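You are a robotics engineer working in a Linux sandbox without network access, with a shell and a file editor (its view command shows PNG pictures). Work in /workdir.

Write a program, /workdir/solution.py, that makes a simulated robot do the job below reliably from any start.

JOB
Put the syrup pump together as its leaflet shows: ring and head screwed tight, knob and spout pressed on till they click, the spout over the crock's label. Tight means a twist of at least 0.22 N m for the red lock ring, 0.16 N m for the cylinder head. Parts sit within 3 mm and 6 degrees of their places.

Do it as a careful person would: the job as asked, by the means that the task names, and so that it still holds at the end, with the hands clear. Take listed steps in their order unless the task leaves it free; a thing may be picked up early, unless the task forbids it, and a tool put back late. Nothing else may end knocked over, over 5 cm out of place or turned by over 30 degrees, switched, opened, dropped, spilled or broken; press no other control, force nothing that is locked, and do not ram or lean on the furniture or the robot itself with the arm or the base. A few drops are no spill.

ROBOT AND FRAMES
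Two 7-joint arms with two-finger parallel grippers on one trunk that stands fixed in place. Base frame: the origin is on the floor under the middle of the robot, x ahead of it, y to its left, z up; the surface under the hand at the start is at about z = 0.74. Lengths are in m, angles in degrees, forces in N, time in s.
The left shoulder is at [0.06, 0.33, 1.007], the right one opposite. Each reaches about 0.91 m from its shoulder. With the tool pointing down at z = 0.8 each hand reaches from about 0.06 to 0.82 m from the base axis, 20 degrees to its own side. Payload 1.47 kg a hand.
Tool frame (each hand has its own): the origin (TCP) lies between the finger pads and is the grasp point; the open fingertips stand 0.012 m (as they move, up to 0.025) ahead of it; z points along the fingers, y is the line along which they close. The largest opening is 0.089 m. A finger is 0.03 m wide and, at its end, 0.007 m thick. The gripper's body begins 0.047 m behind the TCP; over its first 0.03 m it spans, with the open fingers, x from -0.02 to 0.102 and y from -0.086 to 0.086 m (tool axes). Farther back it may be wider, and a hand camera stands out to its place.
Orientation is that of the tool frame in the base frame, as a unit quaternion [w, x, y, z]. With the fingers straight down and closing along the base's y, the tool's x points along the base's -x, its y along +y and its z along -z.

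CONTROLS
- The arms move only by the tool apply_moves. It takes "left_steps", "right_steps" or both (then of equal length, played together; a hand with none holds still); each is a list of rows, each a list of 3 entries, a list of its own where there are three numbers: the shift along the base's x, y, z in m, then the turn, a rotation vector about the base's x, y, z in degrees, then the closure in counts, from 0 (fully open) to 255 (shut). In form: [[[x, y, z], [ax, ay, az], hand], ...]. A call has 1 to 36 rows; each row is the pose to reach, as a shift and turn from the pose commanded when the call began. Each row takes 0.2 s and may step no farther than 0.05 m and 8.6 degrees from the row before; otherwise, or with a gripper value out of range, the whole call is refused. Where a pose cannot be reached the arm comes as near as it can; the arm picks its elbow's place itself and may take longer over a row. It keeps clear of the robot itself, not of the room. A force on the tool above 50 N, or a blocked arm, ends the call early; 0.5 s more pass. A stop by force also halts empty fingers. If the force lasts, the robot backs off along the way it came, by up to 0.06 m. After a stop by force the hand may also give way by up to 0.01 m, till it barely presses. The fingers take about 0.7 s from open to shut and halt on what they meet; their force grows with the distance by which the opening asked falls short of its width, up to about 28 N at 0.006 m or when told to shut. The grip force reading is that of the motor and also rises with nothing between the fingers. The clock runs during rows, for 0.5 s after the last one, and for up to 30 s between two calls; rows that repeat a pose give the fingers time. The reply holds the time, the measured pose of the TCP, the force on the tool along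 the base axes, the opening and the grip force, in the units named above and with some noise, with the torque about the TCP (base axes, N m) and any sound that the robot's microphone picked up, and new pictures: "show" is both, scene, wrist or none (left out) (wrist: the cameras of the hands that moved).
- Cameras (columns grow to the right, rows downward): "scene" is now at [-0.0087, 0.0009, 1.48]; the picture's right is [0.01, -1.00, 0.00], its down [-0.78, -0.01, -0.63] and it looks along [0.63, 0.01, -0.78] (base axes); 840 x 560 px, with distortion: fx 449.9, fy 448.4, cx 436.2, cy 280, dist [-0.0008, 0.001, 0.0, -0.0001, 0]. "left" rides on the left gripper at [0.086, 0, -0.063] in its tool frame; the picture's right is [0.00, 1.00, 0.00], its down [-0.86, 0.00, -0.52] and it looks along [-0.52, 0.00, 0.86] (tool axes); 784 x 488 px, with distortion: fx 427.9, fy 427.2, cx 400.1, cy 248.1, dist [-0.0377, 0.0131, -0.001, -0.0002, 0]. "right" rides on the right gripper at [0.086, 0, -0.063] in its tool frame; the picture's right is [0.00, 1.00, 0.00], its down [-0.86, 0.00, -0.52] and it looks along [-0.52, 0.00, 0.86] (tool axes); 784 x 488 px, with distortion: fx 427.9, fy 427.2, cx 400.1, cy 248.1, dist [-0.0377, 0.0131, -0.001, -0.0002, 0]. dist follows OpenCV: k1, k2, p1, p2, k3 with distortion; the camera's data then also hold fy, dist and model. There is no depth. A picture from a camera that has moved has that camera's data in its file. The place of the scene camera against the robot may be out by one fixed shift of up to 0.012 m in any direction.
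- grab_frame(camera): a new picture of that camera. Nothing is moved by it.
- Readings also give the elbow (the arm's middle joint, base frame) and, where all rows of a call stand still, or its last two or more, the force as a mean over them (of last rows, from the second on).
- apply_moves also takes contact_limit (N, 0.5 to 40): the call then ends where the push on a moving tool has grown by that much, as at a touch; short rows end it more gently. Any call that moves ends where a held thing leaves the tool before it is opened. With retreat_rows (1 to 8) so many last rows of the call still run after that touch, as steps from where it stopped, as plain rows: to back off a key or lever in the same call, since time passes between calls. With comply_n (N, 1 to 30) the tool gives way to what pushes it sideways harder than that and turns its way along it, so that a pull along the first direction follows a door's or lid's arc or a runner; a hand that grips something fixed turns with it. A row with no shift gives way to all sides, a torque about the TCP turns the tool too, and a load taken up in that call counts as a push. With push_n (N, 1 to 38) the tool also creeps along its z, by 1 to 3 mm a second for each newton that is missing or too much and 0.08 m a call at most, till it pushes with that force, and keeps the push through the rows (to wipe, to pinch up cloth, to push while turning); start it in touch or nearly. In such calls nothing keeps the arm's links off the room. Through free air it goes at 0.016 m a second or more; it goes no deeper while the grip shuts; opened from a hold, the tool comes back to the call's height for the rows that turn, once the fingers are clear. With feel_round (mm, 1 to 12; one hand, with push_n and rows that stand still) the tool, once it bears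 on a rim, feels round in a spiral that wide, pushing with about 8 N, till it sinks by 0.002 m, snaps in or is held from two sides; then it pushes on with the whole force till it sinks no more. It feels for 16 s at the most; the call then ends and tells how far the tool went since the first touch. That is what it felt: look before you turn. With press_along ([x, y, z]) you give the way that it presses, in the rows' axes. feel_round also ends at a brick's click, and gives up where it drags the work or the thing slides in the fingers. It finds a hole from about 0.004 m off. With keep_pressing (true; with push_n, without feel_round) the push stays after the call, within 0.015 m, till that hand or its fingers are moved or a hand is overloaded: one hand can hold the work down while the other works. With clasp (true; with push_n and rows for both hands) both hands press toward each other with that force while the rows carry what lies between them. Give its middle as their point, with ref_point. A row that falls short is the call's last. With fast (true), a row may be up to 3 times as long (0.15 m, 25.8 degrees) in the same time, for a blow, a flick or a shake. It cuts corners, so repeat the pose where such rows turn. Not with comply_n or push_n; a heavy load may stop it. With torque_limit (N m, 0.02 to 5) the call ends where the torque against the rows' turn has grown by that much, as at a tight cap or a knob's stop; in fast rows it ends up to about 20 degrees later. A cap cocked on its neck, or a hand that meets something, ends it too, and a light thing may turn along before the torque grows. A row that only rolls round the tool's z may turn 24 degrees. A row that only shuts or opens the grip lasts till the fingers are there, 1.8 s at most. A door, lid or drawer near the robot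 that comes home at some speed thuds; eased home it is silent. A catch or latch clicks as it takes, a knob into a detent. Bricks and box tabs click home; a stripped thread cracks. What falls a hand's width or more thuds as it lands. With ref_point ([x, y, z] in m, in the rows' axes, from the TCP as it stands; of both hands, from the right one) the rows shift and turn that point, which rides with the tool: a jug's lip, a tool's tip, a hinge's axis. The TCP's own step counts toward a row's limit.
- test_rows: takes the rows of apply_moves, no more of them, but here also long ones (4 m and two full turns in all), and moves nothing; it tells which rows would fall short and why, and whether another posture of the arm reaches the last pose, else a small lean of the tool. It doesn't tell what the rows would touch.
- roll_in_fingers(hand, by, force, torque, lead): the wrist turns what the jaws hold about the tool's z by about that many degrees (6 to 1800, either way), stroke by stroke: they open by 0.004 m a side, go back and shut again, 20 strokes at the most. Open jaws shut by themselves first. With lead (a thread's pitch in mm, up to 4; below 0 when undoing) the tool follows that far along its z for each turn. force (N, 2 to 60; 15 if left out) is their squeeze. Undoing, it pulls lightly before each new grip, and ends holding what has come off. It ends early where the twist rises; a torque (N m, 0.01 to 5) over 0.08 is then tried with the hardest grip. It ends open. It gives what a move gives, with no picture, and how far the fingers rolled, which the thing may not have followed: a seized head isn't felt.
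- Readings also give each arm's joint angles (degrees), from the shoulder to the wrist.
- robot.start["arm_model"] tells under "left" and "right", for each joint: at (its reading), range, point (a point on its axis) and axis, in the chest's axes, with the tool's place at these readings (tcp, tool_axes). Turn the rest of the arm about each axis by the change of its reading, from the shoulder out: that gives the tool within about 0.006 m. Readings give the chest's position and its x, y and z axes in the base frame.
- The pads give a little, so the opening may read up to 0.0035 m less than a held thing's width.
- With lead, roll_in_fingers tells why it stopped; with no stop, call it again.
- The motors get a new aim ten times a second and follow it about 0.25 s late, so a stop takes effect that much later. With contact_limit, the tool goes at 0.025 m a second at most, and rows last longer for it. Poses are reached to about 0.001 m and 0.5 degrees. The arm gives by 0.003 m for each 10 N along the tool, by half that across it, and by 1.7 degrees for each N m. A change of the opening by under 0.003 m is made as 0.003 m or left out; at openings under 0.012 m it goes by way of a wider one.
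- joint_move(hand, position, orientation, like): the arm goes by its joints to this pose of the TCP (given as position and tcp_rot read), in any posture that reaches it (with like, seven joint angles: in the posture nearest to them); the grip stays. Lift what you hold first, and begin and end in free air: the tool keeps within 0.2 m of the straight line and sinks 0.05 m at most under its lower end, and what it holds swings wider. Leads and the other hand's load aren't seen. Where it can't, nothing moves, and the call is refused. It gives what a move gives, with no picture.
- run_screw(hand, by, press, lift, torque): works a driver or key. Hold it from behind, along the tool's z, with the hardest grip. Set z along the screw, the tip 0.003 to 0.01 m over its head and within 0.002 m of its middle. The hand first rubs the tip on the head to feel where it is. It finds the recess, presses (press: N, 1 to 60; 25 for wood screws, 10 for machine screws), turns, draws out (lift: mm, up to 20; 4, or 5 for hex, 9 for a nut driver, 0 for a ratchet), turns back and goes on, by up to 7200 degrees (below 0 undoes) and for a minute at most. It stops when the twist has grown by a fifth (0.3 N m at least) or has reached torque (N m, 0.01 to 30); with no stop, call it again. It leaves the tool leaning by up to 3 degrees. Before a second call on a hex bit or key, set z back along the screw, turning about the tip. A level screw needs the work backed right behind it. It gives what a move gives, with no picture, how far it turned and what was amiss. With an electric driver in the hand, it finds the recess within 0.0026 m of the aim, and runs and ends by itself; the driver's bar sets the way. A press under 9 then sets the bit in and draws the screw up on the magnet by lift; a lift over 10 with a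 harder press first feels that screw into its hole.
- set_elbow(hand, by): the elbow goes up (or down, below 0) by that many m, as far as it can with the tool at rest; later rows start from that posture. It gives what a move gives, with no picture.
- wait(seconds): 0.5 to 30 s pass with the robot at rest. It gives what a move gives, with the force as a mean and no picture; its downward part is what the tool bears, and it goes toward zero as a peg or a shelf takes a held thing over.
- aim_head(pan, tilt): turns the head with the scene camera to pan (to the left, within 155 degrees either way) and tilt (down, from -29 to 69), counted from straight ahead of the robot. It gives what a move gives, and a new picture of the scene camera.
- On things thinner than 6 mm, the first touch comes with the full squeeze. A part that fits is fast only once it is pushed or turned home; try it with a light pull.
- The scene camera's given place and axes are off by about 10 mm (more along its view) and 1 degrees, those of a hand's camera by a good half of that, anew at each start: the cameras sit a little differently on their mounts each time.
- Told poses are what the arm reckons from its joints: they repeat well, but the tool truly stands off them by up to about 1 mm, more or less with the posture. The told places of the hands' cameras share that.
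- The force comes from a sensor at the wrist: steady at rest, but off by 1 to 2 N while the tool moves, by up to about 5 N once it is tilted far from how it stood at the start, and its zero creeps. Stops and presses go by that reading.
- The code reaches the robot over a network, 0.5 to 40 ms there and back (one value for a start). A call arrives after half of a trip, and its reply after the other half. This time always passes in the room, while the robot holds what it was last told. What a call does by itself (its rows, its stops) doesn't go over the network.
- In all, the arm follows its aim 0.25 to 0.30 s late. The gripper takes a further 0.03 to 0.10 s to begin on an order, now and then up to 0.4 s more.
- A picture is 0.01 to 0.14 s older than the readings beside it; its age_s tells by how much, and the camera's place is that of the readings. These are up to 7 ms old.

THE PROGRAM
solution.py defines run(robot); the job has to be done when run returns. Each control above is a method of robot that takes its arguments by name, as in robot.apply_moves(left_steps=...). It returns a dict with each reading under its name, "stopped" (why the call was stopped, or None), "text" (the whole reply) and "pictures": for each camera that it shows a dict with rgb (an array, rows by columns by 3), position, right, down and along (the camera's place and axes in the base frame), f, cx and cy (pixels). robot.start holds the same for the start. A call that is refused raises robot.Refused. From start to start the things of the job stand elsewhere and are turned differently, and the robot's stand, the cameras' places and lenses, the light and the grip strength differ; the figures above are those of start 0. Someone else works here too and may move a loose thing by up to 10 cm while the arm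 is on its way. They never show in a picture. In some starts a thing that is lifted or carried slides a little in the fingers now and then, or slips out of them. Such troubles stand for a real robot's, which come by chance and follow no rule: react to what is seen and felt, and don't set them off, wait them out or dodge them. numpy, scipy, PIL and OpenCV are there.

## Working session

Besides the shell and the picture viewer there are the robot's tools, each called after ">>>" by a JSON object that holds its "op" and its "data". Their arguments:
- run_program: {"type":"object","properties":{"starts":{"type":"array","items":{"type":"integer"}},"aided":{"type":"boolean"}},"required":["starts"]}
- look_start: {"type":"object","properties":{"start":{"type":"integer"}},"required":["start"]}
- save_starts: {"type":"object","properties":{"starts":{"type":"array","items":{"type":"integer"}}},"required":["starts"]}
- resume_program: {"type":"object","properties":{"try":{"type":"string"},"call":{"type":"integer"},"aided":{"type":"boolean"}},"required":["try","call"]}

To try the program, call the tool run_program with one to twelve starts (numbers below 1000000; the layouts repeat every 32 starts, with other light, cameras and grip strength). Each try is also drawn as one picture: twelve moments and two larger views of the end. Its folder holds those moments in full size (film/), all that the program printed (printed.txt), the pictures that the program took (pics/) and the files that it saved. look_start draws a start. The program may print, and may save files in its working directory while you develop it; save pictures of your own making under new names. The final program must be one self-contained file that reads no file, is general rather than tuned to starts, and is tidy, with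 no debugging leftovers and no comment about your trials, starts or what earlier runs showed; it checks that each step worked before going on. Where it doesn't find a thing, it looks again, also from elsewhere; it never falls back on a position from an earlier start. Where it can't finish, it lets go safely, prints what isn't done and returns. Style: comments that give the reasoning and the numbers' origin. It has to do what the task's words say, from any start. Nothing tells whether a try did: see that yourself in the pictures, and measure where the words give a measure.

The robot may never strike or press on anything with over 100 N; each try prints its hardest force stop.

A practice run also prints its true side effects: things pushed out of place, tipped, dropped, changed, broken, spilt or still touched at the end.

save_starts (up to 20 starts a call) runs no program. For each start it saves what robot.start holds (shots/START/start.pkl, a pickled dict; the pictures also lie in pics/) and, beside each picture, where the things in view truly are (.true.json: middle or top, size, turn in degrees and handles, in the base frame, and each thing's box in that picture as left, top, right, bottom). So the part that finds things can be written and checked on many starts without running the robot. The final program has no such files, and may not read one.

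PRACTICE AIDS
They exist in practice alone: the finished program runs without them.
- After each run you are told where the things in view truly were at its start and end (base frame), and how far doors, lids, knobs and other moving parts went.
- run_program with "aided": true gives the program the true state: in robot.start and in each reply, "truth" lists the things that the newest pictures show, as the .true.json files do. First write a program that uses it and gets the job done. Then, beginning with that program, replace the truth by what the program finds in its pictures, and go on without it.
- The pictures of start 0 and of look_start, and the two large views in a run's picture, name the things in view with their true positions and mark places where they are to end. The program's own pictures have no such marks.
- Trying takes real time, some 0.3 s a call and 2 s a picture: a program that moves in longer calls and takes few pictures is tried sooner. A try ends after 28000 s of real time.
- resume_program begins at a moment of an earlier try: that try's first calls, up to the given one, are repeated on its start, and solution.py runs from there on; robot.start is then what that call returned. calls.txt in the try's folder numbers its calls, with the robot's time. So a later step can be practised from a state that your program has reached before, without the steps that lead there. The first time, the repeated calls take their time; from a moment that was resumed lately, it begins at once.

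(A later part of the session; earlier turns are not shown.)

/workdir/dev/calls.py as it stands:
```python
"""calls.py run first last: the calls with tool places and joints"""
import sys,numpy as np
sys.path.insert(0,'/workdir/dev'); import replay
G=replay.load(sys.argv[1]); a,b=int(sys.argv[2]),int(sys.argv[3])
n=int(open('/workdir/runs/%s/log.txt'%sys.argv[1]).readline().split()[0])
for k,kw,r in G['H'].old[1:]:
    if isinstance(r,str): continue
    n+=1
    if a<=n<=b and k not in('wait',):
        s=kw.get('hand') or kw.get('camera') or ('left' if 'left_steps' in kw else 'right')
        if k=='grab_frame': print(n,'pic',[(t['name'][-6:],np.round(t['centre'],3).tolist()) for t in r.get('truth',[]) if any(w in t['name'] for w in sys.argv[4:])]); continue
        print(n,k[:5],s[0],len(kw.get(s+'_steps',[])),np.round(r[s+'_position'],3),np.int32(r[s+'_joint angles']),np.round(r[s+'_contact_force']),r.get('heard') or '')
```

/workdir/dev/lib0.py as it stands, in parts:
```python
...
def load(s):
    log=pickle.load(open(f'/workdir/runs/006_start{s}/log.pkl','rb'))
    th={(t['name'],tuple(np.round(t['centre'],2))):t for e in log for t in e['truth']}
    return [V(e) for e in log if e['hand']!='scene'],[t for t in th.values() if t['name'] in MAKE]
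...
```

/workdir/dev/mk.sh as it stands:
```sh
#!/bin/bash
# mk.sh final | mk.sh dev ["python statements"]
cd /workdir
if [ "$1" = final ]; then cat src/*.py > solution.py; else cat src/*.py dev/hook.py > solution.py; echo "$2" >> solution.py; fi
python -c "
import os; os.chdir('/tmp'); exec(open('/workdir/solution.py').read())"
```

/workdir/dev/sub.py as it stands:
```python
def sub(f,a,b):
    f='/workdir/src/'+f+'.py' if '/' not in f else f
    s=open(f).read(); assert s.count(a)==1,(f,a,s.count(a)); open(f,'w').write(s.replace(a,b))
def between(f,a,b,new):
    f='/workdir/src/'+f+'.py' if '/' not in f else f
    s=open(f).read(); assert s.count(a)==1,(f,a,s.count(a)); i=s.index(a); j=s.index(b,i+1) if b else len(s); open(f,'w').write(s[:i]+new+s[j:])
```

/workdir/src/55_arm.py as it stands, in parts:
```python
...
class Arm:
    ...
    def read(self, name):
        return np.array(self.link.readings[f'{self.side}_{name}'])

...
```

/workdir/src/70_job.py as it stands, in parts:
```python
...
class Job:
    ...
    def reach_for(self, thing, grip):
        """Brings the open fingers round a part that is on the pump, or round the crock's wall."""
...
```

```bash
cd /workdir && python dev/calls.py 057_start332 195 250 2>&1 | cut -c1-220; ls runs/057_start332 | head -30; cat dev/hook.py
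```

```text
195 apply l 19 [0.465 0.056 0.871] [ 19  10  15 121  -3  48   6] [-0. -1. -0.] 
196 apply l 1 [0.465 0.057 0.871] [ 19  10  15 121  -3  48   5] [-0. -0. -0.] 
197 apply l 20 [0.465 0.056 0.87 ] [ 32  10   1 121   0  48 153] [-0. -0. -0.] 
198 apply l 1 [0.465 0.056 0.871] [ 32  10   1 121   0  48 153] [-1.  0.  2.] 
199 apply l 19 [0.465 0.056 0.87 ] [ 19  11  15 120  -4  48   6] [ 0. -2.  2.] 
200 apply l 1 [0.465 0.056 0.87 ] [ 19  11  15 120  -4  48   6] [-0. -0. -0.] 
201 apply l 20 [0.466 0.056 0.869] [ 32  10   1 120   0  48 154] [-0. -0. -0.] 
202 apply l 1 [0.465 0.056 0.87 ] [ 32  10   1 120   0  48 154] [-0.  0. -0.] 
203 apply l 19 [0.465 0.056 0.868] [ 19  11  15 121  -4  48   6] [-0.  0. -0.] 
204 apply l 1 [0.465 0.056 0.868] [ 19  11  15 121  -4  48   6] [-0.  0. -0.] 
205 apply l 20 [0.465 0.056 0.869] [ 31  10   2 121   0  48 153] [-0. -0. -0.] 
206 apply l 1 [0.465 0.056 0.869] [ 32  10   2 120  -1  48 154] [-0. -0. -0.] 
207 apply l 19 [0.465 0.055 0.868] [ 18  11  16 121  -4  47   6] [ 3. -0.  0.] 
208 apply l 1 [0.465 0.056 0.868] [ 18  11  16 121  -3  48   5] [-0.  0. -0.] 
209 apply l 20 [0.465 0.056 0.868] [ 32  10   2 120   0  48 154] [-0. -0. -1.] 
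210 apply l 1 [0.465 0.056 0.868] [ 32  10   2 120   0  48 154] [-0. -0. -0.] 
211 apply l 19 [0.465 0.056 0.867] [ 18  10  15 121  -4  47   6] [ 0.  0. -0.] 
212 apply l 1 [0.465 0.056 0.867] [ 18  10  15 121  -4  47   6] [-0.  0. -1.] 
213 apply l 20 [0.466 0.056 0.868] [ 32  10   2 121   0  47 154] [-0.  0. -1.] 
214 apply l 1 [0.466 0.056 0.868] [ 32  10   2 121   0  47 154] [-0. -0. -1.] 
215 apply l 12 [0.465 0.055 0.867] [ 24  10  10 121  -2  48  65] [ 1. -0. -0.] 
216 apply l 1 [0.465 0.055 0.867] [ 24  10  10 121  -2  48  65] [ 0.  0. -1.] 
217 apply l 13 [0.465 0.056 0.866] [ 32  11   2 121   0  48 154] [-0.  0. -0.] 
218 apply l 1 [0.465 0.056 0.867] [ 32  10   2 121   0  48 153] [-0. -0. -0.] 
219 apply l 8 [0.466 0.056 0.866] [ 32  11   2 120   0  47 153] [-3.  2. 11.] 
220 apply l 20 [0.467 0.055 0.866] [ 26  11   7 121  -2  47  96] [2. 1. 8.] 
221 apply l 1 [0.465 0.055 0.866] [ 26  10   7 121  -2  47  96] [2. 0. 2.] 
222 apply l 1 [0.464 0.056 0.867] [ 26  10   7 121  -2  47  96] [ 0. -0. -2.] 
223 apply l 1 [0.465 0.055 0.867] [ 26  10   7 121  -1  48  95] [ 0. -0. -0.] 
224 apply l 9 [0.465 0.056 0.866] [ 31  10   2 121   0  48 154] [-0. -0. -0.] 
225 apply l 1 [0.465 0.056 0.866] [ 31  10   2 121   0  48 154] [ 0.  0. -0.] 
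226 apply l 8 [0.466 0.055 0.866] [ 31  11   2 121   0  47 154] [-3.  2. 11.] 
227 apply l 20 [0.466 0.056 0.866] [ 31  11   2 121   0  47 148] [ 0.  0. -0.] 
228 apply l 1 [0.466 0.056 0.866] [ 31  11   2 121   0  47 148] [-0.  0. -0.] 
229 apply l 2 [0.466 0.056 0.866] [ 31  11   2 121   0  47 154] [-0.  0. -0.] 
230 apply l 1 [0.466 0.056 0.866] [ 31  11   2 121   0  47 154] [-0.  0. -0.] 
231 apply l 8 [0.466 0.055 0.866] [ 31  11   2 120   0  47 154] [-3.  2. 11.] 
232 apply l 1 [0.466 0.055 0.866] [ 31  11   2 121   0  47 152] [-3.  2. 11.] 
233 apply l 1 [0.466 0.055 0.866] [ 31  11   2 121   0  47 151] [-3.  2. 11.] 
234 apply l 1 [0.466 0.055 0.866] [ 31  11   2 121   0  47 149] [-3.  2. 11.] 
235 apply l 1 [0.466 0.055 0.866] [ 31  11   2 121   0  47 148] [-3.  2. 11.] 
236 apply l 1 [0.466 0.055 0.866] [ 31  11   3 121   0  47 147] [-2.  2. 11.] 
237 apply l 1 [0.467 0.055 0.866] [ 31  11   3 121   0  47 145] [-2.  2. 11.] 
238 apply l 1 [0.467 0.055 0.866] [ 30  11   3 121   0  47 144] [-3.  2. 11.] 
239 apply l 1 [0.467 0.055 0.866] [ 30  11   3 120   0  47 142] [-2.  2. 11.] 
240 apply l 1 [0.467 0.055 0.866] [ 30  11   3 120   0  47 141] [-2.  1. 11.] 
241 apply l 1 [0.468 0.054 0.868] [ 30  10   3 121  -1  46 141] [2. 0. 2.] 
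242 apply l 1 [0.467 0.055 0.866] [ 30  11   3 120  -1  47 141] [-0. -0. -0.] 
243 apply l 4 [0.467 0.055 0.901] [ 30   8   3 118   0  53 140] [-0.  0. -1.] 
244 apply l 3 [0.467 0.055 0.931] [ 30   5   3 115   0  57 140] [ 0. -0. -0.] 
245 apply l 1 [0.467 0.055 0.931] [ 30   6   3 115   0  57 140] [-0. -0. -0.] 
246 apply l 7 [0.442 0.085 1.016] [ 32  -3   7 113 -15  73 104] [-0. -0. -0.] 
248 pic []
249 joint l 0 [0.385 0.077 1.015] [  32  -10   -4  121   18   73 -129] [-0. -0.  0.] 
calls.txt
film
film.png
log.txt
pics
printed.txt
rec.pkl
snap140.pkl
snap288.pkl
snap326.pkl
snap363.pkl
snap398.pkl
snap441.pkl
snap50.pkl
snap53.pkl
snap553.pkl
snap595.pkl
snap637.pkl
snap719.pkl
snap788.pkl
snap844.pkl
snap97.pkl
solution.py


# ======================= development hook =======================
import pickle as _pk, time as _time, os as _os, sys as _sys, traceback as _tb, json as _json, glob as _glob
np.set_printoptions(suppress=True, linewidth=200, precision=3)
cv2.setNumThreads(1)
_NAME = {'crock':'syrup crock','drying board':'drying board','pump body':'pump body','cover':'crock cover','lock ring':'red lock ring','small ball':'small valve ball','large ball':'large valve ball','spring':'pump spring','plunger':'plunger','cylinder head':'cylinder head','collar':'portion collar','knob':'pump knob','spout':'pump spout'}
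class H: n=0; t=0; truth=[]; out=None; rec=None; old=[]; job=None; stop=None; resume=None; quiet=0; pics=[]
def log(*a):
    print('%d %.0fs/%.0f'%(H.n,H.t,_time.process_time()),*a,file=H.out,flush=True)
def _records(d):
    out=[]
    with open(d+'/rec.pkl','rb') as f:
        while True:
            try: out.append(_pk.load(f))
            except Exception: break
    for side in('left','right'):
        fs=iter(sorted(_glob.glob(d+'/pics/*_%s.png'%side),key=lambda f:int(f.split('/')[-1].split('_')[0]))[1:])
        for k,kw,r in out[1:]:
            if not isinstance(r,str) and side in r['pictures'] and 'file' not in r['pictures'][side]: r['pictures'][side]['file']=next(fs,'')
    return out
def _rgb(r):
    r=dict(r); r['pictures']={k:dict(p,rgb=cv2.imread(p['file'])[:,:,::-1].copy()) if _os.path.exists(p.get('file','')) else p for k,p in r.get('pictures',{}).items()}; return r
def _strip(r,live=True):
    r={k:v for k,v in r.items() if k!='text'}
    r['pictures']={k:{a:b for a,b in p.items() if a!='rgb'} for k,p in (r.get('pictures') or {}).items()}
    return r
class Ended(BaseException): pass
H.drop={}; H.fuse=None; H.rng=None
def _fault(robot,k,kw):
    """practice only: lets the held part fall"""
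    a=H.job and H.job.arm
    if not(a and a.held and H.drop.get(a.held.name,0)>0 and k in('apply_moves','joint_move') and 'contact_limit' not in kw): return
    H.rng=H.rng or np.random.default_rng(int(abs(robot.start['pictures']['left']['f']*1000)))
    if H.fuse is None: H.fuse=H.rng.choice([1,1,1,2,2,3])
    H.fuse-=1
    if H.fuse>=0: return
    H.fuse=None; n=H.drop[a.held.name]; H.drop[a.held.name]-=1
    if H.rng.random()>n: return
    key=a.side+'_steps'; still=[[0,0,0],[0,0,0],255]; rows=kw.get(key,[still]); i=H.rng.integers(len(rows)//3,len(rows))
    rows=rows[:i]+[[*rows[i][:2],int(255*(1-(a.read('width')+.007)/WIDEST))]]
    r=robot.apply_moves(**{key:rows}); r=dict(robot.apply_moves(**{key:[still]})); r['stopped']='the held thing left the tool'
    log('DROP',a.held.name,r[a.side+'_position']); return r
class Rob:
    def __init__(s,robot):
        s.r=robot; s.Refused=robot.Refused
        s.start=H.old[0][2] if H.old else robot.start
        if H.rec: _pk.dump(('start',{},_strip(s.start)),H.rec)
        s.i=0
    def __getattr__(s,k):
        def f(**kw):
            s.i+=1
            if s.i<len(H.old):
                k0,kw0,r=H.old[s.i]
                if k0!=k: log('DIVERGED',k0,k); raise Ended
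                if not isinstance(r,str): r=_rgb(r)
            else:
                try: r=_fault(s.r,k,kw) or getattr(s.r,k)(**kw)
                except s.Refused as e: r=str(e)
            if isinstance(r,str):
                if H.rec: _pk.dump((k,kw,r),H.rec); H.rec.flush()
                log('REFUSED',k,r); raise s.Refused(r)
            H.n+=1; H.t=r.get('time_s',H.t)
            if H.rec: _pk.dump((k,kw,_strip(r)),H.rec); H.rec.flush()
            if r.get('truth'): H.truth=r['truth']; H.all=r['truth']+[t for t in getattr(H,'all',[]) if not any(t['name']==u['name'] and (t['name']!='portion collar' or norm(np.subtract(t['centre'],u['centre']))<.01) for u in r['truth'])]
            if r.get('stopped') and 'asked' not in r['stopped']: log('   STOP',r['stopped'][:150])
            if r.get('heard'): log('   HEARD',r['heard'])
            for key in r:
                if 'out of reach' in key or 'short' in key: log('   SHORT',key[:60],str(r[key])[:100])
            return r
        return f
def _vs(thing,frame):
    if frame is None: return 'none'
    sk=carry(frame,thing.shape.skin); c=carry(frame,(CROCK if thing.name=='crock' else thing.shape).middle)
    T=[t for t in getattr(H,'all',[]) if t['name']==_NAME[thing.name]]
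    s='%s hd%.1f ln%.1f'%(c,heading(frame),lean(frame))
    if T:
        t=min(T,key=lambda t:norm(c-t['centre'])); s+=' err%s true hd%.0f ln%.0f'%(((c-t['centre'])*1e3).round(1),wrapped(t['yaw']-90),t['tilt'])
    return s
def _after(cls,name,fn):
    old=getattr(cls,name) if cls else globals()[name]
    def new(*a,**k):
        r=old(*a,**k)
        try: fn(r,*a,**k)
        except Ended: raise
        except Exception: log('hook error',_tb.format_exc()[-300:])
        return r
    if cls: setattr(cls,name,new)
    else: globals()[name]=new
def _plan(p):
    if not p.arm: return 'none'
    return 'w%d '%p.grip.width+'%.1f %s pad%s pick hd%.0f ln%.0f place hd%.0f ln%.0f'%(p.cost,p.arm.side,(carry(inverse(p.grasp),p.grip.contact)*1e3).round(),heading(p.pick),180-lean(p.pick),heading(p.goal@p.grasp),180-lean(p.goal@p.grasp))
def _fit(r,shape,guess,*a,**k):
    who=_sys._getframe(2).f_code.co_name
    if who not in('fitted','<listcomp>') and not(who=='slid' and r[1]<.3): log('    fit',who,'m%.2f'%r[1],swing(guess,r[0]).round(1),((carry(r[0],k.get('pivot',shape.middle))-carry(guess,k.get('pivot',shape.middle)))*1e3).round(1))
_after(None,'fit',_fit)
_after(None,'camera_in_tool',lambda r,s:log('camera q%.2f'%r[1],swing(CAMERA,r[0]),(r[0]-CAMERA)[:3,3]*1e3))
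_after(None,'lettering',lambda r,v,c,o:log('lettering',r,'hd%.0f'%heading(c),v.eye))
_after(Bench,'find',lambda r,b,t,*a:log('  find',t.name,'m%.2f'%r[1],_vs(t,r[0])))
_after(Part,'measure',lambda r,t,*a:_sys._getframe(2).f_code.co_name=='locate' and log('  measure',t.name,'m%.2f'%r[1],_vs(t,r[0])))
_after(Planner,'carrying',lambda r,*a:(r.arm or r.cost==np.inf) and log('  plan',_plan(r)))
_after(Arm,'twist',lambda r,a,x:_sys._getframe(2).f_code.co_name=='tighten' and log('    twist %.2f'%(r-_sys._getframe(2).f_locals['slack']),a.read('contact_force')))
_after(Part,'evidence',lambda r,*a:len(a)>3 and log('    evidence %.2f'%r))
_after(Planner,'bearing',lambda r,*a:log('  bearing',_plan(r)))
_after(Job,'find_label',lambda r,j:log('label',_vs(j.crock,j.crock.pose)))
_after(Job,'take',lambda r,j,p:log('  taken w',j.arm.read('width'),j.arm.read('grip_force')))
_after(Job,'check_hold',lambda r,j,v:log('  hold',_vs(j.arm.held,v[-1].tool@j.arm.hold)))
_after(Arm,'touches',lambda r,a,g,*b,**k:log('    touches',_sys._getframe(2).f_code.co_name,r,((a.tool-g)[:3,3]*1e3).round(1),a.read('contact_force')))
_after(Arm,'push',lambda r,a,f,free:log('    push',f,a.tool[:3,3].round(4),a.read('contact_force')))
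_after(Arm,'follow',lambda r,a,f,**k:'torque_limit' in k and log('    turn',r,len(f),'left %.0f'%swing(a.tool,f[-1])[2],'z%.4f'%a.tool[2,3],a.read('contact_force'),a.read('torque'),'wound %.0f'%_sys._getframe(3).f_locals.get('wound')))
_after(Job,'assemble',lambda r,j,p,*c:log('DONE',p.name,_vs(p,j.crock.pose@p.seat(p.home))))
def _oc(r,j):
    T={t['name']:t for t in H.all}; c=T['syrup crock']
    log('  OFF seen',((r[0]-r[1])[:3,3]*1e3).round(1),'%.1f'%wrapped(heading(r[0])-heading(r[1])),*[(n,np.r_[np.subtract(T[n]['centre'],c['centre'])[:2]*1e3,T[n]['yaw']-c['yaw']].round().tolist()) for n in('pump body','crock cover')],c['centre'],c['yaw'])
_after(Job,'off_centre',_oc)
_persist=Job.persist
def _snap(j):
    b=j.bench
    return dict(n=H.n,k=H.k,i=H.rob.i,poses=[t.pose for t in b.things],levels={b.things.index(p):v for p,v in b.levels.items()},strangers=b.strangers[::2,::2].astype(np.float32),
        arms=[(a.camera,a.grey,a.opening) for a in j.arms],arm=j.arms.index(j.arm),label=b.label,readings=_strip(j.link.readings),all=getattr(H,'all',[]))
def _restore(j,s):
    b=j.bench
    for t,p in zip(b.things,s['poses']):
        t.pose=p
        if p is not None: t.hint=t.middle[:2]
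    b.label=s.get('label',b.crock.pose[:3,0])
    for i,v in s['levels'].items(): b.mount(b.things[i],v)
    b.strangers=np.kron(s['strangers'],np.ones((2,2),np.float32))
    for a,v in zip(j.arms,s['arms']): a.camera,a.grey,a.opening=v
    j.arm=j.arms[s['arm']]; j.link.readings.update(s['readings']); H.n=s['n']; H.all=s['all']; H.rob.i=s['i']
H.k=-1; H.state=None
def _p(j,name,step,*a):
    H.job=j; H.k+=1
    if H.state and H.k<H.state['k']: return True
    if H.state and H.k==H.state['k']:
        _restore(j,H.state)
        if H.resume and H.resume[2:]:
            j.link.readings.update(H.rob.r.start); j.arm=j.arms[H.resume[2]=='right']; j.arm.opening=0; p=a[0]
            p.pose,p.hint,p.fallen=None,j.arm.tool[:2,3],True; j.collect()
    elif H.rec and H.k: _pk.dump(_snap(j),open('snap%d.pkl'%H.n,'wb'))
    if name==H.stop: raise Ended
    def s(*a):
        log('==',name)
        try: return step(*a)
        except Trouble as e:
            log('TROUBLE',name,e,'@',' '.join(f.name for f in _tb.extract_tb(e.__traceback__) if f.name not in('new','s','act','follow','call')))
            H.bad=getattr(H,'bad',0)+('to be seen' in str(e))+.5*('no hand' in str(e))
            if H.drop and H.bad>=1: raise Ended
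            raise
    return _persist(j,name,s,*a)
Job.persist=_p
_run=run
def run(robot):
    H.out=open('log.txt','w'); H.rec=open('rec.pkl','wb')
    if H.resume:
        d='/workdir/runs/'+H.resume[0]; H.state=_pk.load(open(d+'/snap%d.pkl'%H.resume[1],'rb')); H.old=_records(d)[:1]; H.state['i']=0
        _pk.dump(H.state,open('snap%d.pkl'%H.resume[1],'wb'))
    H.rob=Rob(robot)
    try: _run(H.rob)
    except Ended: pass
    except Exception: log('CRASH',_tb.format_exc()); print('CRASH',_tb.format_exc()[-200:])
    import resource; log('END memory',resource.getrusage(resource.RUSAGE_SELF).ru_maxrss//1024)
```

```bash
cd /workdir && cat > solution.py <<'E'
import numpy as np
def show(r,t=''):
    print(t,r['time_s'],r['left_position'],r['left_contact_force'],r['left_torque'],r['left_width'],r.get('heard'),(r['stopped'] or '')[:90])
def run(robot):
    show(robot.start)
    for i in range(9):
        r=robot.apply_moves(left_steps=[[[0,0,0],[0,0,-1.0],255]]); show(r)
        if r['stopped'] or abs(r['left_torque'][2])>.45: break
E
grep -n "twist" runs/057_start332/log.txt | head -12
```

```text
109:232 405s/58     twist 0.03 [-2.7  1.5 11.4]
110:233 406s/58     twist 0.04 [-2.8  1.6 11.3]
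111:234 407s/58     twist 0.04 [-2.7  1.9 11.3]
112:235 408s/58     twist 0.07 [-2.6  1.6 11.2]
113:236 408s/58     twist 0.07 [-2.4  1.6 11.1]
114:237 409s/58     twist 0.11 [-2.2  1.8 10.9]
115:238 410s/58     twist 0.13 [-2.7  1.9 11.1]
116:239 411s/58     twist 0.16 [-2.5  1.7 11. ]
117:240 412s/58     twist 0.24 [-2.4  1.3 10.9]
131:274 465s/64     twist 0.20 [-4.1  2.9  9.2]
132:275 466s/64     twist 0.28 [-2.2  2.   8.5]
133:276 466s/64     twist 0.34 [-2.8  2.   8.8]
```

>>> {"op": "resume_program", "data": {"try": "057_start332", "call": 238}}

```text
start 332: the program ran to its end; ended at 417 s after 9 calls; force stops 0; side effects: sp ring is still touched; picture: runs/060_start332/film.png
truly, at the start (base frame, m): syrup crock middle [0.424, 0.056, 0.79], turned -90.0 degrees; pump body middle [0.43, 0.202, 0.804], turned -88.0 degrees; crock cover middle [0.46, 0.328, 0.748], turned -95.0 degrees; large valve ball middle [0.273, 0.137, 0.749], turned 62.0 degrees; small valve ball middle [0.468, -0.111, 0.754], turned 143.0 degrees; pump spring middle [0.564, 0.159, 0.775], turned -15.0 degrees; plunger middle [0.476, -0.274, 0.774], turned 174.0 degrees; portion collar middle [0.319, -0.214, 0.754], turned 91.0 degrees; portion collar middle [0.248, -0.048, 0.752], turned -36.0 degrees; red lock ring middle [0.285, 0.206, 0.746], turned -90.0 degrees; cylinder head middle [0.291, 0.347, 0.748], turned 7.0 degrees; pump knob middle [0.584, 0.03, 0.753], turned 83.0 degrees; pump spout middle [0.686, -0.184, 0.752], turned 163.0 degrees; syrup pump leaflet middle [0.745, 0.112, 0.873], turned -89.0 degrees; drying board middle [0.388, -0.121, 0.754], turned -91.0 degrees; black roller middle [0.475, -0.306, 0.765], turned -90.0 degrees
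truly, at the end (base frame, m): syrup crock middle [0.426, 0.056, 0.79], turned -90.0 degrees; pump body middle [0.428, 0.055, 0.81], turned -91.0 degrees; crock cover middle [0.429, 0.054, 0.848], turned -91.0 degrees; large valve ball middle [0.273, 0.137, 0.749], turned 62.0 degrees; small valve ball middle [0.468, -0.111, 0.754], turned 143.0 degrees; pump spring middle [0.564, 0.159, 0.775], turned -15.0 degrees; plunger middle [0.476, -0.274, 0.774], turned 174.0 degrees; portion collar middle [0.319, -0.214, 0.754], turned 91.0 degrees; portion collar middle [0.248, -0.048, 0.752], turned -36.0 degrees; red lock ring middle [0.468, 0.055, 0.849], turned -24.0 degrees; cylinder head middle [0.291, 0.347, 0.748], turned 7.0 degrees; pump knob middle [0.584, 0.03, 0.753], turned 83.0 degrees; pump spout middle [0.686, -0.184, 0.752], turned 163.0 degrees; drying board middle [0.388, -0.121, 0.754], turned -91.0 degrees; syrup pump leaflet middle [0.745, 0.112, 0.873], turned -89.0 degrees; brass thumb nut middle [0.28, -0.542, 0.748], turned -90.0 degrees
 410.0 [0.4666, 0.0549, 0.8659] [-2.7, 1.9, 11.1] [0.14, 0.18, 0.13] 0.0547 None 
 410.8 [0.4667, 0.0549, 0.8659] [-2.4, 1.8, 11.1] [0.16, 0.23, 0.13] 0.0547 None 
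 411.6 [0.4667, 0.0549, 0.8659] [-2.5, 1.7, 11.2] [0.13, 0.26, 0.2] 0.0547 None 
 412.4 [0.4667, 0.0549, 0.8658] [-2.8, 1.5, 11.0] [0.15, 0.19, 0.18] 0.0547 None 
 413.2 [0.4687, 0.0515, 0.869] [0.1, -2.8, 12.6] [0.06, -0.02, 0.03] 0.0547 None 
 414.0 [0.4687, 0.0515, 0.869] [-0.6, -1.6, 13.2] [0.01, -0.18, 0.03] 0.0547 None 
 414.8 [0.4687, 0.0515, 0.869] [-0.7, -1.8, 13.1] [0.01, -0.19, 0.03] 0.0547 None 
 415.6 [0.4686, 0.0515, 0.869] [-0.6, -1.7, 13.1] [-0.04, -0.15, 0.0] 0.0547 None 
 416.4 [0.4686, 0.0516, 0.869] [-0.8, -1.6, 13.0] [0.01, -0.21, 0.02] 0.0547 None 
 417.2 [0.4685, 0.0516, 0.869] [-0.9, -1.9, 13.1] [-0.03, -0.18, 0.02] 0.0547 None
```

```bash
cd /workdir && python - <<'E'
import pickle
out=[]
with open('runs/057_start332/rec.pkl','rb') as f:
    while True:
        try: out.append(pickle.load(f))
        except Exception: break
n=0
for k,kw,r in out[1:]:
    if isinstance(r,str): continue
    n+=1
    if 227<=n<=233 or n==241:
        kw=dict(kw); s=kw.pop('left_steps',None)
        print(n,k,kw,s and s[-1],r['left_position'],r['left_contact_force'],r['left_torque'],r['stopped'])
E
cat > solution.py <<'E'
import numpy as np
def show(r,t=''):
    print(t,r['time_s'],r['left_position'],r['left_contact_force'],r['left_torque'],r['left_width'],r.get('heard'),(r['stopped'] or '')[:90])
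def run(robot):
    show(robot.start)
    c=int(255*(1-.065/.0889))
    show(robot.apply_moves(left_steps=[[[0,0,.003],[0,0,-7],c]]))
    show(robot.apply_moves(left_steps=[[[0,0,0],[0,0,0],255]]))
    show(robot.apply_moves(left_steps=[[[0,0,0],[0,0,0],255]]*8,press_along=[0,0,-1],push_n=11))
    for i in range(16):
        r=robot.apply_moves(left_steps=[[[0,0,0],[0,0,-1.5],255]]); show(r)
        if r['stopped'] or abs(r['left_torque'][2])>.45: break
E
```

```text
227 apply_moves {'torque_limit': 0.16} [[-0.0005742085921517925, 3.219557521456223e-05, 0.0], [-7.435289118516883e-18, 1.321543826921406e-17, -59.00000000000001], 255] [0.4656, 0.0555, 0.8658] [0.2, 0.0, -0.3] [0.03, -0.01, -0.04] stopped in row 4 (left hand): the torque grew by the amount asked; the commanded pose is now the measured one
228 apply_moves {} [[0.0, 0.0, 0.0], [0.0, 0.0, 0.0], 68] [0.4655, 0.0555, 0.8658] [-0.1, 0.0, -0.4] [-0.01, -0.01, -0.01] None
229 apply_moves {} [[-0.00025892835544694126, 0.00037596765080177147, 0.0004412724874044427], [0.015497140959200644, 0.05157206047669575, 5.66468094231277], 68] [0.4656, 0.0556, 0.8658] [-0.3, 0.0, -0.1] [-0.02, -0.05, 0.0] None
230 apply_moves {} [[0.0, 0.0, 0.0], [0.0, 0.0, 0.0], 255] [0.4656, 0.0555, 0.8659] [-0.3, 0.0, -0.2] [-0.01, -0.03, 0.0] None
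231 apply_moves {'press_along': [0, 0, -1], 'push_n': 10.9} [[0.0, 0.0, 0.0], [0.0, 0.0, 0.0], 255] [0.4663, 0.055, 0.866] [-3.0, 1.6, 11.4] [0.11, 0.18, -0.01] None
232 apply_moves {} [[-2.4538570308818564e-05, -2.739578845681323e-05, 0.0], [-5.384408726463886e-18, 7.991027920116887e-18, -1.4999999999999987], 255] [0.4663, 0.055, 0.866] [-2.7, 1.5, 11.4] [0.15, 0.23, 0.03] None
233 apply_moves {} [[-2.4538570308818564e-05, -2.739578845681323e-05, 0.0], [5.952196557523e-18, 1.1055827303500606e-18, -1.4999999999999993], 255] [0.4663, 0.055, 0.866] [-2.8, 1.6, 11.3] [0.13, 0.2, 0.04] None
241 apply_moves {} [[-2.9911029980178583e-05, -3.779803277507293e-05, 0.0], [4.194868819635217e-18, 1.652773467527516e-17, -1.4999999999999993], 255] [0.4684, 0.0545, 0.8679] [1.8, 0.2, 1.6] [0.11, -0.61, -0.07] stopped in row 1 (left hand): the force on the tool passed its limit at 100 N (the readings are from after the stop); the commanded pose is now the measured one
```

>>> {"op": "resume_program", "data": {"try": "057_start332", "call": 229}}

```text
start 332: the program ran to its end; ended at 418 s after 19 calls; force stops 0; side effects: sp ring is still touched; picture: runs/061_start332/film.png
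truly, at the start (base frame, m): syrup crock middle [0.424, 0.056, 0.79], turned -90.0 degrees; pump body middle [0.43, 0.202, 0.804], turned -88.0 degrees; crock cover middle [0.46, 0.328, 0.748], turned -95.0 degrees; large valve ball middle [0.273, 0.137, 0.749], turned 62.0 degrees; small valve ball middle [0.468, -0.111, 0.754], turned 143.0 degrees; pump spring middle [0.564, 0.159, 0.775], turned -15.0 degrees; plunger middle [0.476, -0.274, 0.774], turned 174.0 degrees; portion collar middle [0.319, -0.214, 0.754], turned 91.0 degrees; portion collar middle [0.248, -0.048, 0.752], turned -36.0 degrees; red lock ring middle [0.285, 0.206, 0.746], turned -90.0 degrees; cylinder head middle [0.291, 0.347, 0.748], turned 7.0 degrees; pump knob middle [0.584, 0.03, 0.753], turned 83.0 degrees; pump spout middle [0.686, -0.184, 0.752], turned 163.0 degrees; syrup pump leaflet middle [0.745, 0.112, 0.873], turned -89.0 degrees; drying board middle [0.388, -0.121, 0.754], turned -91.0 degrees; black roller middle [0.475, -0.306, 0.765], turned -90.0 degrees
truly, at the end (base frame, m): syrup crock middle [0.426, 0.056, 0.79], turned -90.0 degrees; pump body middle [0.427, 0.056, 0.81], turned -92.0 degrees; crock cover middle [0.426, 0.055, 0.848], turned -91.0 degrees; large valve ball middle [0.273, 0.137, 0.749], turned 62.0 degrees; small valve ball middle [0.468, -0.111, 0.754], turned 143.0 degrees; pump spring middle [0.564, 0.159, 0.775], turned -15.0 degrees; plunger middle [0.476, -0.274, 0.774], turned 174.0 degrees; portion collar middle [0.319, -0.214, 0.754], turned 91.0 degrees; portion collar middle [0.248, -0.048, 0.752], turned -36.0 degrees; red lock ring middle [0.467, 0.054, 0.849], turned -29.0 degrees; cylinder head middle [0.291, 0.347,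 0.748], turned 7.0 degrees; pump knob middle [0.584, 0.03, 0.753], turned 83.0 degrees; pump spout middle [0.686, -0.184, 0.752], turned 163.0 degrees; drying board middle [0.388, -0.121, 0.754], turned -91.0 degrees; syrup pump leaflet middle [0.745, 0.112, 0.873], turned -89.0 degrees; brass thumb nut middle [0.28, -0.542, 0.748], turned -90.0 degrees
 400.5 [0.4656, 0.0556, 0.8658] [-0.3, 0.0, -0.1] [-0.02, -0.05, 0.0] 0.0656 None 
 401.3 [0.4656, 0.0552, 0.8694] [0.0, 0.0, -0.3] [-0.02, -0.01, -0.01] 0.0656 None 
 402.9 [0.4657, 0.0552, 0.8696] [-0.2, 0.1, -0.3] [-0.01, -0.03, -0.01] 0.0556 None 
 405.1 [0.4663, 0.0551, 0.8695] [-2.9, 1.9, 11.3] [0.02, 0.16, -0.03] 0.0556 None 
 405.9 [0.4663, 0.0551, 0.8695] [-2.8, 1.8, 11.4] [0.05, 0.18, 0.03] 0.0556 None 
 406.7 [0.4664, 0.055, 0.8694] [-2.6, 1.8, 11.1] [-0.04, 0.22, 0.03] 0.0556 None 
 407.5 [0.4664, 0.0551, 0.8694] [-2.7, 1.7, 10.9] [0.06, 0.19, 0.03] 0.0556 None 
 408.3 [0.4664, 0.055, 0.8694] [-2.8, 1.9, 11.0] [-0.06, 0.19, 0.03] 0.0556 None 
 409.1 [0.4664, 0.055, 0.8694] [-2.9, 1.6, 11.1] [0.06, 0.19, 0.02] 0.0556 None 
 409.9 [0.4665, 0.0549, 0.8694] [-3.0, 1.6, 11.2] [-0.06, 0.2, 0.03] 0.0556 None 
 410.8 [0.4665, 0.055, 0.8694] [-2.8, 1.4, 11.0] [0.04, 0.22, 0.03] 0.0556 None 
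 411.6 [0.4666, 0.0549, 0.8693] [-3.4, 1.1, 11.2] [0.07, 0.18, 0.02] 0.0556 None 
 412.4 [0.4666, 0.0549, 0.8693] [-3.2, 1.5, 11.1] [-0.04, 0.21, 0.03] 0.0556 None 
 413.2 [0.4666, 0.0549, 0.8693] [-3.0, 1.6, 11.3] [0.01, 0.2, 0.03] 0.0556 None 
 414.0 [0.4667, 0.0549, 0.8693] [-2.8, 1.6, 11.2] [0.04, 0.21, 0.03] 0.0556 None 
 414.8 [0.4667, 0.0549, 0.8693] [-3.1, 1.7, 11.5] [0.06, 0.21, 0.03] 0.0556 None 
 415.6 [0.4667, 0.0549, 0.8693] [-2.8, 1.7, 11.0] [0.07, 0.19, 0.03] 0.0556 None 
 416.4 [0.4667, 0.0549, 0.8692] [-2.6, 1.6, 11.0] [0.07, 0.18, 0.03] 0.0556 None 
 417.2 [0.4668, 0.0548, 0.8692] [-2.8, 2.1, 11.5] [-0.06, 0.19, 0.03] 0.0556 None 
 418.0 [0.4668, 0.0548, 0.8692] [-1.9, 1.2, 9.9] [0.07, 0.18, 0.02] 0.0556 None
```

```bash
cd /workdir && cat > solution.py <<'E'
import numpy as np
def show(r,t=''):
    print(t,r['time_s'],r['left_position'],r['left_tcp_rot'],r['left_contact_force'],r['left_torque'],r['left_width'],r.get('heard'),(r['stopped'] or '')[:60])
def run(robot):
    show(robot.start)
    c=int(255*(1-.0575/.0889))
    show(robot.apply_moves(left_steps=[[[0,0,.005],[0,0,0],c]],show='wrist'))
    for a in (0,-7,-7,-7,-24,-24,-24):
        show(robot.apply_moves(left_steps=[[[0,0,0],[0,0,a],c]]))
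        r=robot.apply_moves(left_steps=[[[0,0,-.0004*i],[0,0,0],c] for i in range(1,30)],contact_limit=3); show(r,'down')
        robot.apply_moves(left_steps=[[[0,0,.005],[0,0,0],c]])
    robot.grab_frame(camera='scene')
E
```

```text
(no output)
```

>>> {"op": "resume_program", "data": {"try": "057_start332", "call": 229}}

```text
start 332: the program ran to its end; ended at 442 s after 23 calls; force stops 0; side effects: none; picture: runs/062_start332/film.png
truly, at the start (base frame, m): syrup crock middle [0.424, 0.056, 0.79], turned -90.0 degrees; pump body middle [0.43, 0.202, 0.804], turned -88.0 degrees; crock cover middle [0.46, 0.328, 0.748], turned -95.0 degrees; large valve ball middle [0.273, 0.137, 0.749], turned 62.0 degrees; small valve ball middle [0.468, -0.111, 0.754], turned 143.0 degrees; pump spring middle [0.564, 0.159, 0.775], turned -15.0 degrees; plunger middle [0.476, -0.274, 0.774], turned 174.0 degrees; portion collar middle [0.319, -0.214, 0.754], turned 91.0 degrees; portion collar middle [0.248, -0.048, 0.752], turned -36.0 degrees; red lock ring middle [0.285, 0.206, 0.746], turned -90.0 degrees; cylinder head middle [0.291, 0.347, 0.748], turned 7.0 degrees; pump knob middle [0.584, 0.03, 0.753], turned 83.0 degrees; pump spout middle [0.686, -0.184, 0.752], turned 163.0 degrees; syrup pump leaflet middle [0.745, 0.112, 0.873], turned -89.0 degrees; drying board middle [0.388, -0.121, 0.754], turned -91.0 degrees; black roller middle [0.475, -0.306, 0.765], turned -90.0 degrees
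truly, at the end (base frame, m): syrup crock middle [0.426, 0.056, 0.79], turned -90.0 degrees; pump body middle [0.425, 0.056, 0.81], turned -91.0 degrees; crock cover middle [0.425, 0.056, 0.848], turned -91.0 degrees; large valve ball middle [0.273, 0.137, 0.749], turned 62.0 degrees; small valve ball middle [0.468, -0.111, 0.754], turned 143.0 degrees; pump spring middle [0.564, 0.159, 0.775], turned -15.0 degrees; plunger middle [0.476, -0.274, 0.774], turned 174.0 degrees; portion collar middle [0.319, -0.214, 0.754], turned 91.0 degrees; portion collar middle [0.248, -0.048, 0.752], turned -36.0 degrees; red lock ring middle [0.465, 0.055, 0.849], turned -5.0 degrees; cylinder head middle [0.291, 0.347, 0.748], turned 7.0 degrees; pump knob middle [0.584, 0.03, 0.753], turned 83.0 degrees; pump spout middle [0.686, -0.184, 0.752], turned 163.0 degrees; drying board middle [0.388, -0.121, 0.754], turned -91.0 degrees; syrup pump leaflet middle [0.745, 0.112, 0.873], turned -89.0 degrees; brass thumb nut middle [0.28, -0.542, 0.748], turned -90.0 degrees
 400.5 [0.4656, 0.0556, 0.8658] [0.001, 0.503, 0.864, 0.0] [-0.3, 0.0, -0.1] [-0.02, -0.05, 0.0] 0.0656 None 
 401.9 [0.4655, 0.0556, 0.8709] [0.001, 0.504, 0.864, 0.0] [-0.3, 0.1, -0.4] [-0.02, -0.05, -0.01] 0.0576 None 
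 402.7 [0.4655, 0.0556, 0.8709] [0.001, 0.504, 0.864, 0.0] [-0.2, 0.1, -0.3] [-0.03, -0.03, 0.0] 0.0576 None 
down 407.4 [0.4653, 0.056, 0.8654] [0.0, 0.504, 0.864, 0.001] [0.1, -0.1, 0.2] [-0.01, -0.03, 0.0] 0.0576 None stopped in row 21 (left hand): the force on the tool changed
 409.0 [0.4653, 0.0557, 0.8707] [0.001, 0.558, 0.83, 0.0] [-0.1, -0.1, -0.5] [0.0, -0.01, -0.01] 0.0576 None 
down 413.2 [0.4661, 0.0559, 0.8653] [0.0, 0.557, 0.831, 0.001] [0.0, -0.1, 0.0] [0.01, -0.02, -0.01] 0.0576 None stopped in row 18 (left hand): the force on the tool changed
 414.8 [0.4659, 0.0559, 0.8704] [0.001, 0.607, 0.795, 0.0] [-0.2, -0.1, -0.4] [0.01, -0.03, -0.01] 0.0576 None 
down 418.3 [0.4657, 0.0559, 0.8654] [0.001, 0.606, 0.796, 0.001] [-0.3, 0.2, 0.4] [-0.01, -0.02, -0.01] 0.0576 None stopped in row 15 (left hand): the force on the tool changed
 419.9 [0.4662, 0.056, 0.8706] [0.002, 0.652, 0.758, 0.001] [-0.3, -0.1, -0.2] [-0.01, -0.04, -0.01] 0.0576 None 
down 423.5 [0.4658, 0.0553, 0.8653] [0.001, 0.651, 0.759, 0.0] [-0.1, 0.0, -0.2] [-0.03, -0.02, -0.01] 0.0576 None stopped in row 15 (left hand): the force on the tool changed
 425.1 [0.4658, 0.0552, 0.8701] [0.002, 0.798, 0.603, 0.001] [0.0, -0.1, -0.4] [-0.01, -0.01, -0.01] 0.0576 None 
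down 429.3 [0.4658, 0.0553, 0.8655] [0.001, 0.796, 0.605, 0.001] [0.1, 0.0, 0.4] [-0.04, -0.03, -0.01] 0.0576 None stopped in row 18 (left hand): the force on the tool changed
 431.0 [0.4658, 0.0557, 0.8705] [0.002, 0.906, 0.424, 0.001] [-0.5, 0.1, -0.3] [-0.03, -0.08, -0.01] 0.0576 None 
down 435.2 [0.466, 0.0556, 0.8654] [0.001, 0.905, 0.426, 0.001] [0.0, -0.1, 0.4] [-0.02, -0.03, -0.01] 0.0576 None stopped in row 18 (left hand): the force on the tool changed
 436.8 [0.4654, 0.0554, 0.8705] [0.001, 0.974, 0.228, 0.0] [-0.3, 0.0, -0.2] [-0.03, -0.04, -0.01] 0.0576 None 
down 441.0 [0.4655, 0.0555, 0.8652] [0.001, 0.973, 0.229, 0.0] [0.1, -0.1, 0.3] [-0.01, -0.03, -0.02] 0.0576 None stopped in row 18 (left hand): the force on the tool changed
```

```bash
cd /workdir && cat src/60_grasp.py; python - <<'E'
import glob,re,numpy as np
zs=[]
for f in sorted(glob.glob('/workdir/runs/05[2-7]_*/log.txt')):
    t=open(f).read()
    if '== lock ring' not in t or 'DONE lock ring' not in t: continue
    s=t[t.index('== lock ring'):t.index('DONE lock ring')]
    z=[float(m) for m in re.findall(r'push 11 \[.*? (0\.8\d+) *\]',s)]
    tw=re.findall(r'twist (-?\d\.\d+)',s)
    print(f.split('/')[-2],z[-1:],' '.join(tw))
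E
```

```text
# ---------------------------------------------------------------------------------------------
# Choosing an arm and a grasp
# ---------------------------------------------------------------------------------------------

@dataclass
class Plan:
    """How a part gets from one pose to another."""

    cost: float = np.inf
    arm: Arm = None
    start: np.ndarray = None  # a round part's frame is turned to suit the goal
    goal: np.ndarray = None
    grasp: np.ndarray = None  # the tool's pose in the part's frame
    grip: Grip = None

    @property
    def pick(self):
        return self.start @ self.grasp


def grasps(grip, tilt):
    """Ways to lay the pads on a grip, as (cost, tool poses for all spins), the best first.

    The hand is tilted about the line along which it closes; above 0, its camera is on top. The
    contact lies some way in from the pad's lower side edge and from its end, as far as leaves
    the pad's lowest corner above the grip's floor. The pad is 30 mm wide.
    """
    rotations = turn(Y, tilt + 180 * (grip.floor > grip.height)) @ DOWN
    rotations = turn(Y, grip.tipped) @ turn(Z, grip.spins) @ rotations
    sin, cos = np.sin(np.radians(abs(tilt))), max(np.cos(np.radians(tilt)), 0.01)
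    found = []
    for side in [6] * (abs(tilt) == 45) if grip.corner else grip.sides:
        deepest = (abs(grip.height - grip.floor) - side * sin) / cos
        for end in {min(depth, deepest) for depth in (12, 7, 3)} if deepest > 2.8 else ():
            on_pad = np.array([np.copysign(1, tilt) * (side - 15), 0, -end]) * MM
            on_pad[2] += fingertip(grip.width * MM)
            cost = ((side - 15) / 8) ** 2 + 6 / end
            found.append((cost, pose(rotations, grip.contact - rotations @ on_pad)))
    return sorted(found, key=lambda grasp: grasp[0])


def awkwardness(frames):
    """What the attitudes of tool poses cost. The hand works best pointing down, with its fingers
    side by side, and never with its camera right underneath.
    """
    camera, askew = frames[:, 2, 0], abs(frames[:, 2, 1])
    costs = ((180 - lean(frames)) / 35) ** 2 + (askew / 0.2) ** 2
    return np.where((camera > -0.88) & (askew < 0.5) & (lean(frames) > 59), costs, np.inf)


class Planner:
    """Weighs all arms, tilts, spins and places on the pads for one part."""

    TILTS = sorted([*range(-60, 121, 15), -22, -7, 7, 22], key=abs)

    def __init__(self, arms, relief, failures):
        self.arms, self.relief, self.failures = arms, relief, failures

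    def reaching(self, arm, frames, lift):
        """The cost of coming down onto tool poses. What has failed before costs more, above all
        with the same arm.
        """
        costs = arm.effort(np.vstack([frames, raised(frames, lift)]), self.relief)
        failed = sum((6 if by is arm else 4) * near(frames, frame, 0.03, 25)
                     for by, frame in self.failures)
        travel = norm(swing(arm.tool, frames)) / 400 + norm((frames - arm.tool)[:, :3, 3])
        return costs.reshape(2, -1).max(0) + failed + awkwardness(frames) + travel

    def carrying(self, part, start, goal, ceiling=np.inf):
        """The best plan for taking a part from one pose to another, if any is under a ceiling."""
        best, itself = Plan(ceiling), Relief([(part.shape, start)])
        starts = [start, part.flipped(start, start[:3, 1])][:1 + part.two_ended]
        for tilt, frame, (rank, grip), arm in product(self.TILTS, starts, enumerate(part.grips),
                                                      self.arms):
            ways, spins = grasps(grip, tilt), np.array(grip.spins)
            if not ways:
                continue
            least = sum(awkwardness(end @ ways[0][1]).min() for end in (frame, goal))
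            if rank / 2 + ways[0][0] + least >= best.cost:
                continue
            taking = self.reaching(arm, frame @ ways[0][1], 60)
            if np.isinf(taking).all():
                continue
            giving = self.reaching(arm, goal @ ways[0][1], part.entry - part.loose + 30)
            hand, gaping = (hand_points(grip.width + gap, grip.width + GAPE) for gap in (0, GAPE))
            # A round part may be put down at another spin than it was taken at.
            respin = abs(wrapped(spins[:, None] - spins)) / 400
            respin[respin > 0] += 0 if part.round and not grip.tipped else np.inf
            # Weight that hangs beside the grip turns a part more easily about the closing line.
            respin += abs(grip.at[0] * np.cos(np.radians(spins))) / 40
            for cost, family in ways:
                if rank / 2 + cost + taking.min() + giving.min() >= best.cost:
                    break
                picks, places = frame @ family, goal @ family
                take = taking + self.relief.crowding(carry(picks, hand))
                if not grip.corner:
                    take[np.isinf(itself.crowding(carry(picks, gaping)))] = np.inf
                give = giving + self.relief.crowding(carry(places, hand))
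                totals = rank / 2 + cost + take[:, None] + give + respin
                i, j = np.unravel_index(np.argmin(totals), totals.shape)
                if totals[i, j] < best.cost:
                    best = Plan(totals[i, j], arm, picks[i] @ inverse(family[j]), goal, family[j],
                                grip)
        return best

    def bearing(self, grip, frame):
        """The best plan for laying the fingers on a thing that stays where it is, with room to
        turn the hand by 30 degrees either way if the grip allows any spin.
        """
        best, hand = Plan(), hand_points(grip.width, grip.width + GAPE)
        for tilt, arm in product(self.TILTS, self.arms):
            for cost, family in grasps(grip, tilt)[:2]:
                totals = (cost + self.reaching(arm, frame @ family, 40)
                          + self.relief.crowding(carry(frame @ family, hand)))
                if grip.spins == Grip.spins:
                    totals = ndimage.maximum_filter1d(totals, 5, mode='wrap')
                if totals.min() < best.cost:
                    best = Plan(totals.min(), arm, frame, frame, cheapest(family, totals), grip)
        return best


052_start229 [0.867] 0.27 0.32 0.36 0.45
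052_start300 [0.867] 0.24 0.32 0.36
052_start301 [0.871] 0.19 0.21 0.32 0.29 0.41
052_start302 [0.867] 0.12 0.24 0.32 0.38
052_start303 [0.868] 0.24 0.25 0.35 0.27 0.26 0.42
052_start304 [0.866] 0.22 0.27 0.38
052_start305 [0.868] 0.22 0.31 0.35 0.40
052_start306 [0.866] 0.15 0.19 0.42
052_start307 [0.867] 0.20 0.29 0.37
052_start308 [0.866] 0.34 0.48
052_start309 [0.867] 0.30 0.30 0.42
052_start310 [0.867] 0.29 0.34 0.43
053_start311 [0.867] 0.22 0.39
053_start312 [0.867] 0.21 0.27 0.30 0.29 0.37
053_start313 [0.867] 0.14 0.22 0.35 0.28 0.27 0.40
053_start314 [0.867] 0.33 0.34 0.39
053_start315 [0.87] 0.26 0.27 0.30 0.25 0.63
053_start316 [0.868] 0.29 0.37
053_start317 [0.871] 0.22 0.27 0.30 0.32 0.39
053_start318 [0.866] 0.29 0.21 0.26 0.21 0.19 0.40
053_start319 [0.867] 0.33 0.39
053_start320 [0.868] 0.25 0.38
053_start321 [0.867] 0.30 0.35 0.41
053_start322 [0.866] 0.23 0.36 0.37
057_start323 [0.867] 0.18 0.33 0.40
057_start324 [0.867] 0.28 0.36 0.41
057_start325 [0.866] 0.18 0.35 0.36 0.44
057_start326 [0.867] 0.14 0.27 0.37
057_start327 [0.867] 0.19 0.29 0.38
057_start328 [0.867] 0.20 0.29 0.40
057_start329 [0.867] 0.19 0.27 0.40
057_start330 [0.867] 0.20 0.30 0.39
057_start331 [0.866] 0.14 0.30 0.41
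057_start332 [0.866] 0.03 0.04 0.04 0.07 0.07 0.11 0.13 0.16 0.24 0.20 0.28 0.34 0.40
```

```bash
cd /workdir && python - <<'E'
import sys; sys.path.insert(0,'dev')
from sub import sub
sub('70_job',"""        grip = part.grips[0]
        arm = self.reach_for(part, grip)
        axis =""","""        # It is held high: a fingertip that catches on the cover would feel like a tight thread.
        grip = replace(part.grips[0], height=11, floor=max(part.grips[0].floor, 5))
        arm = self.reach_for(part, grip)
        axis =""")
E
awk 'length>100' src/*.py; dev/mk.sh dev "H.stop='small ball'"
```

```text
(no output)
```

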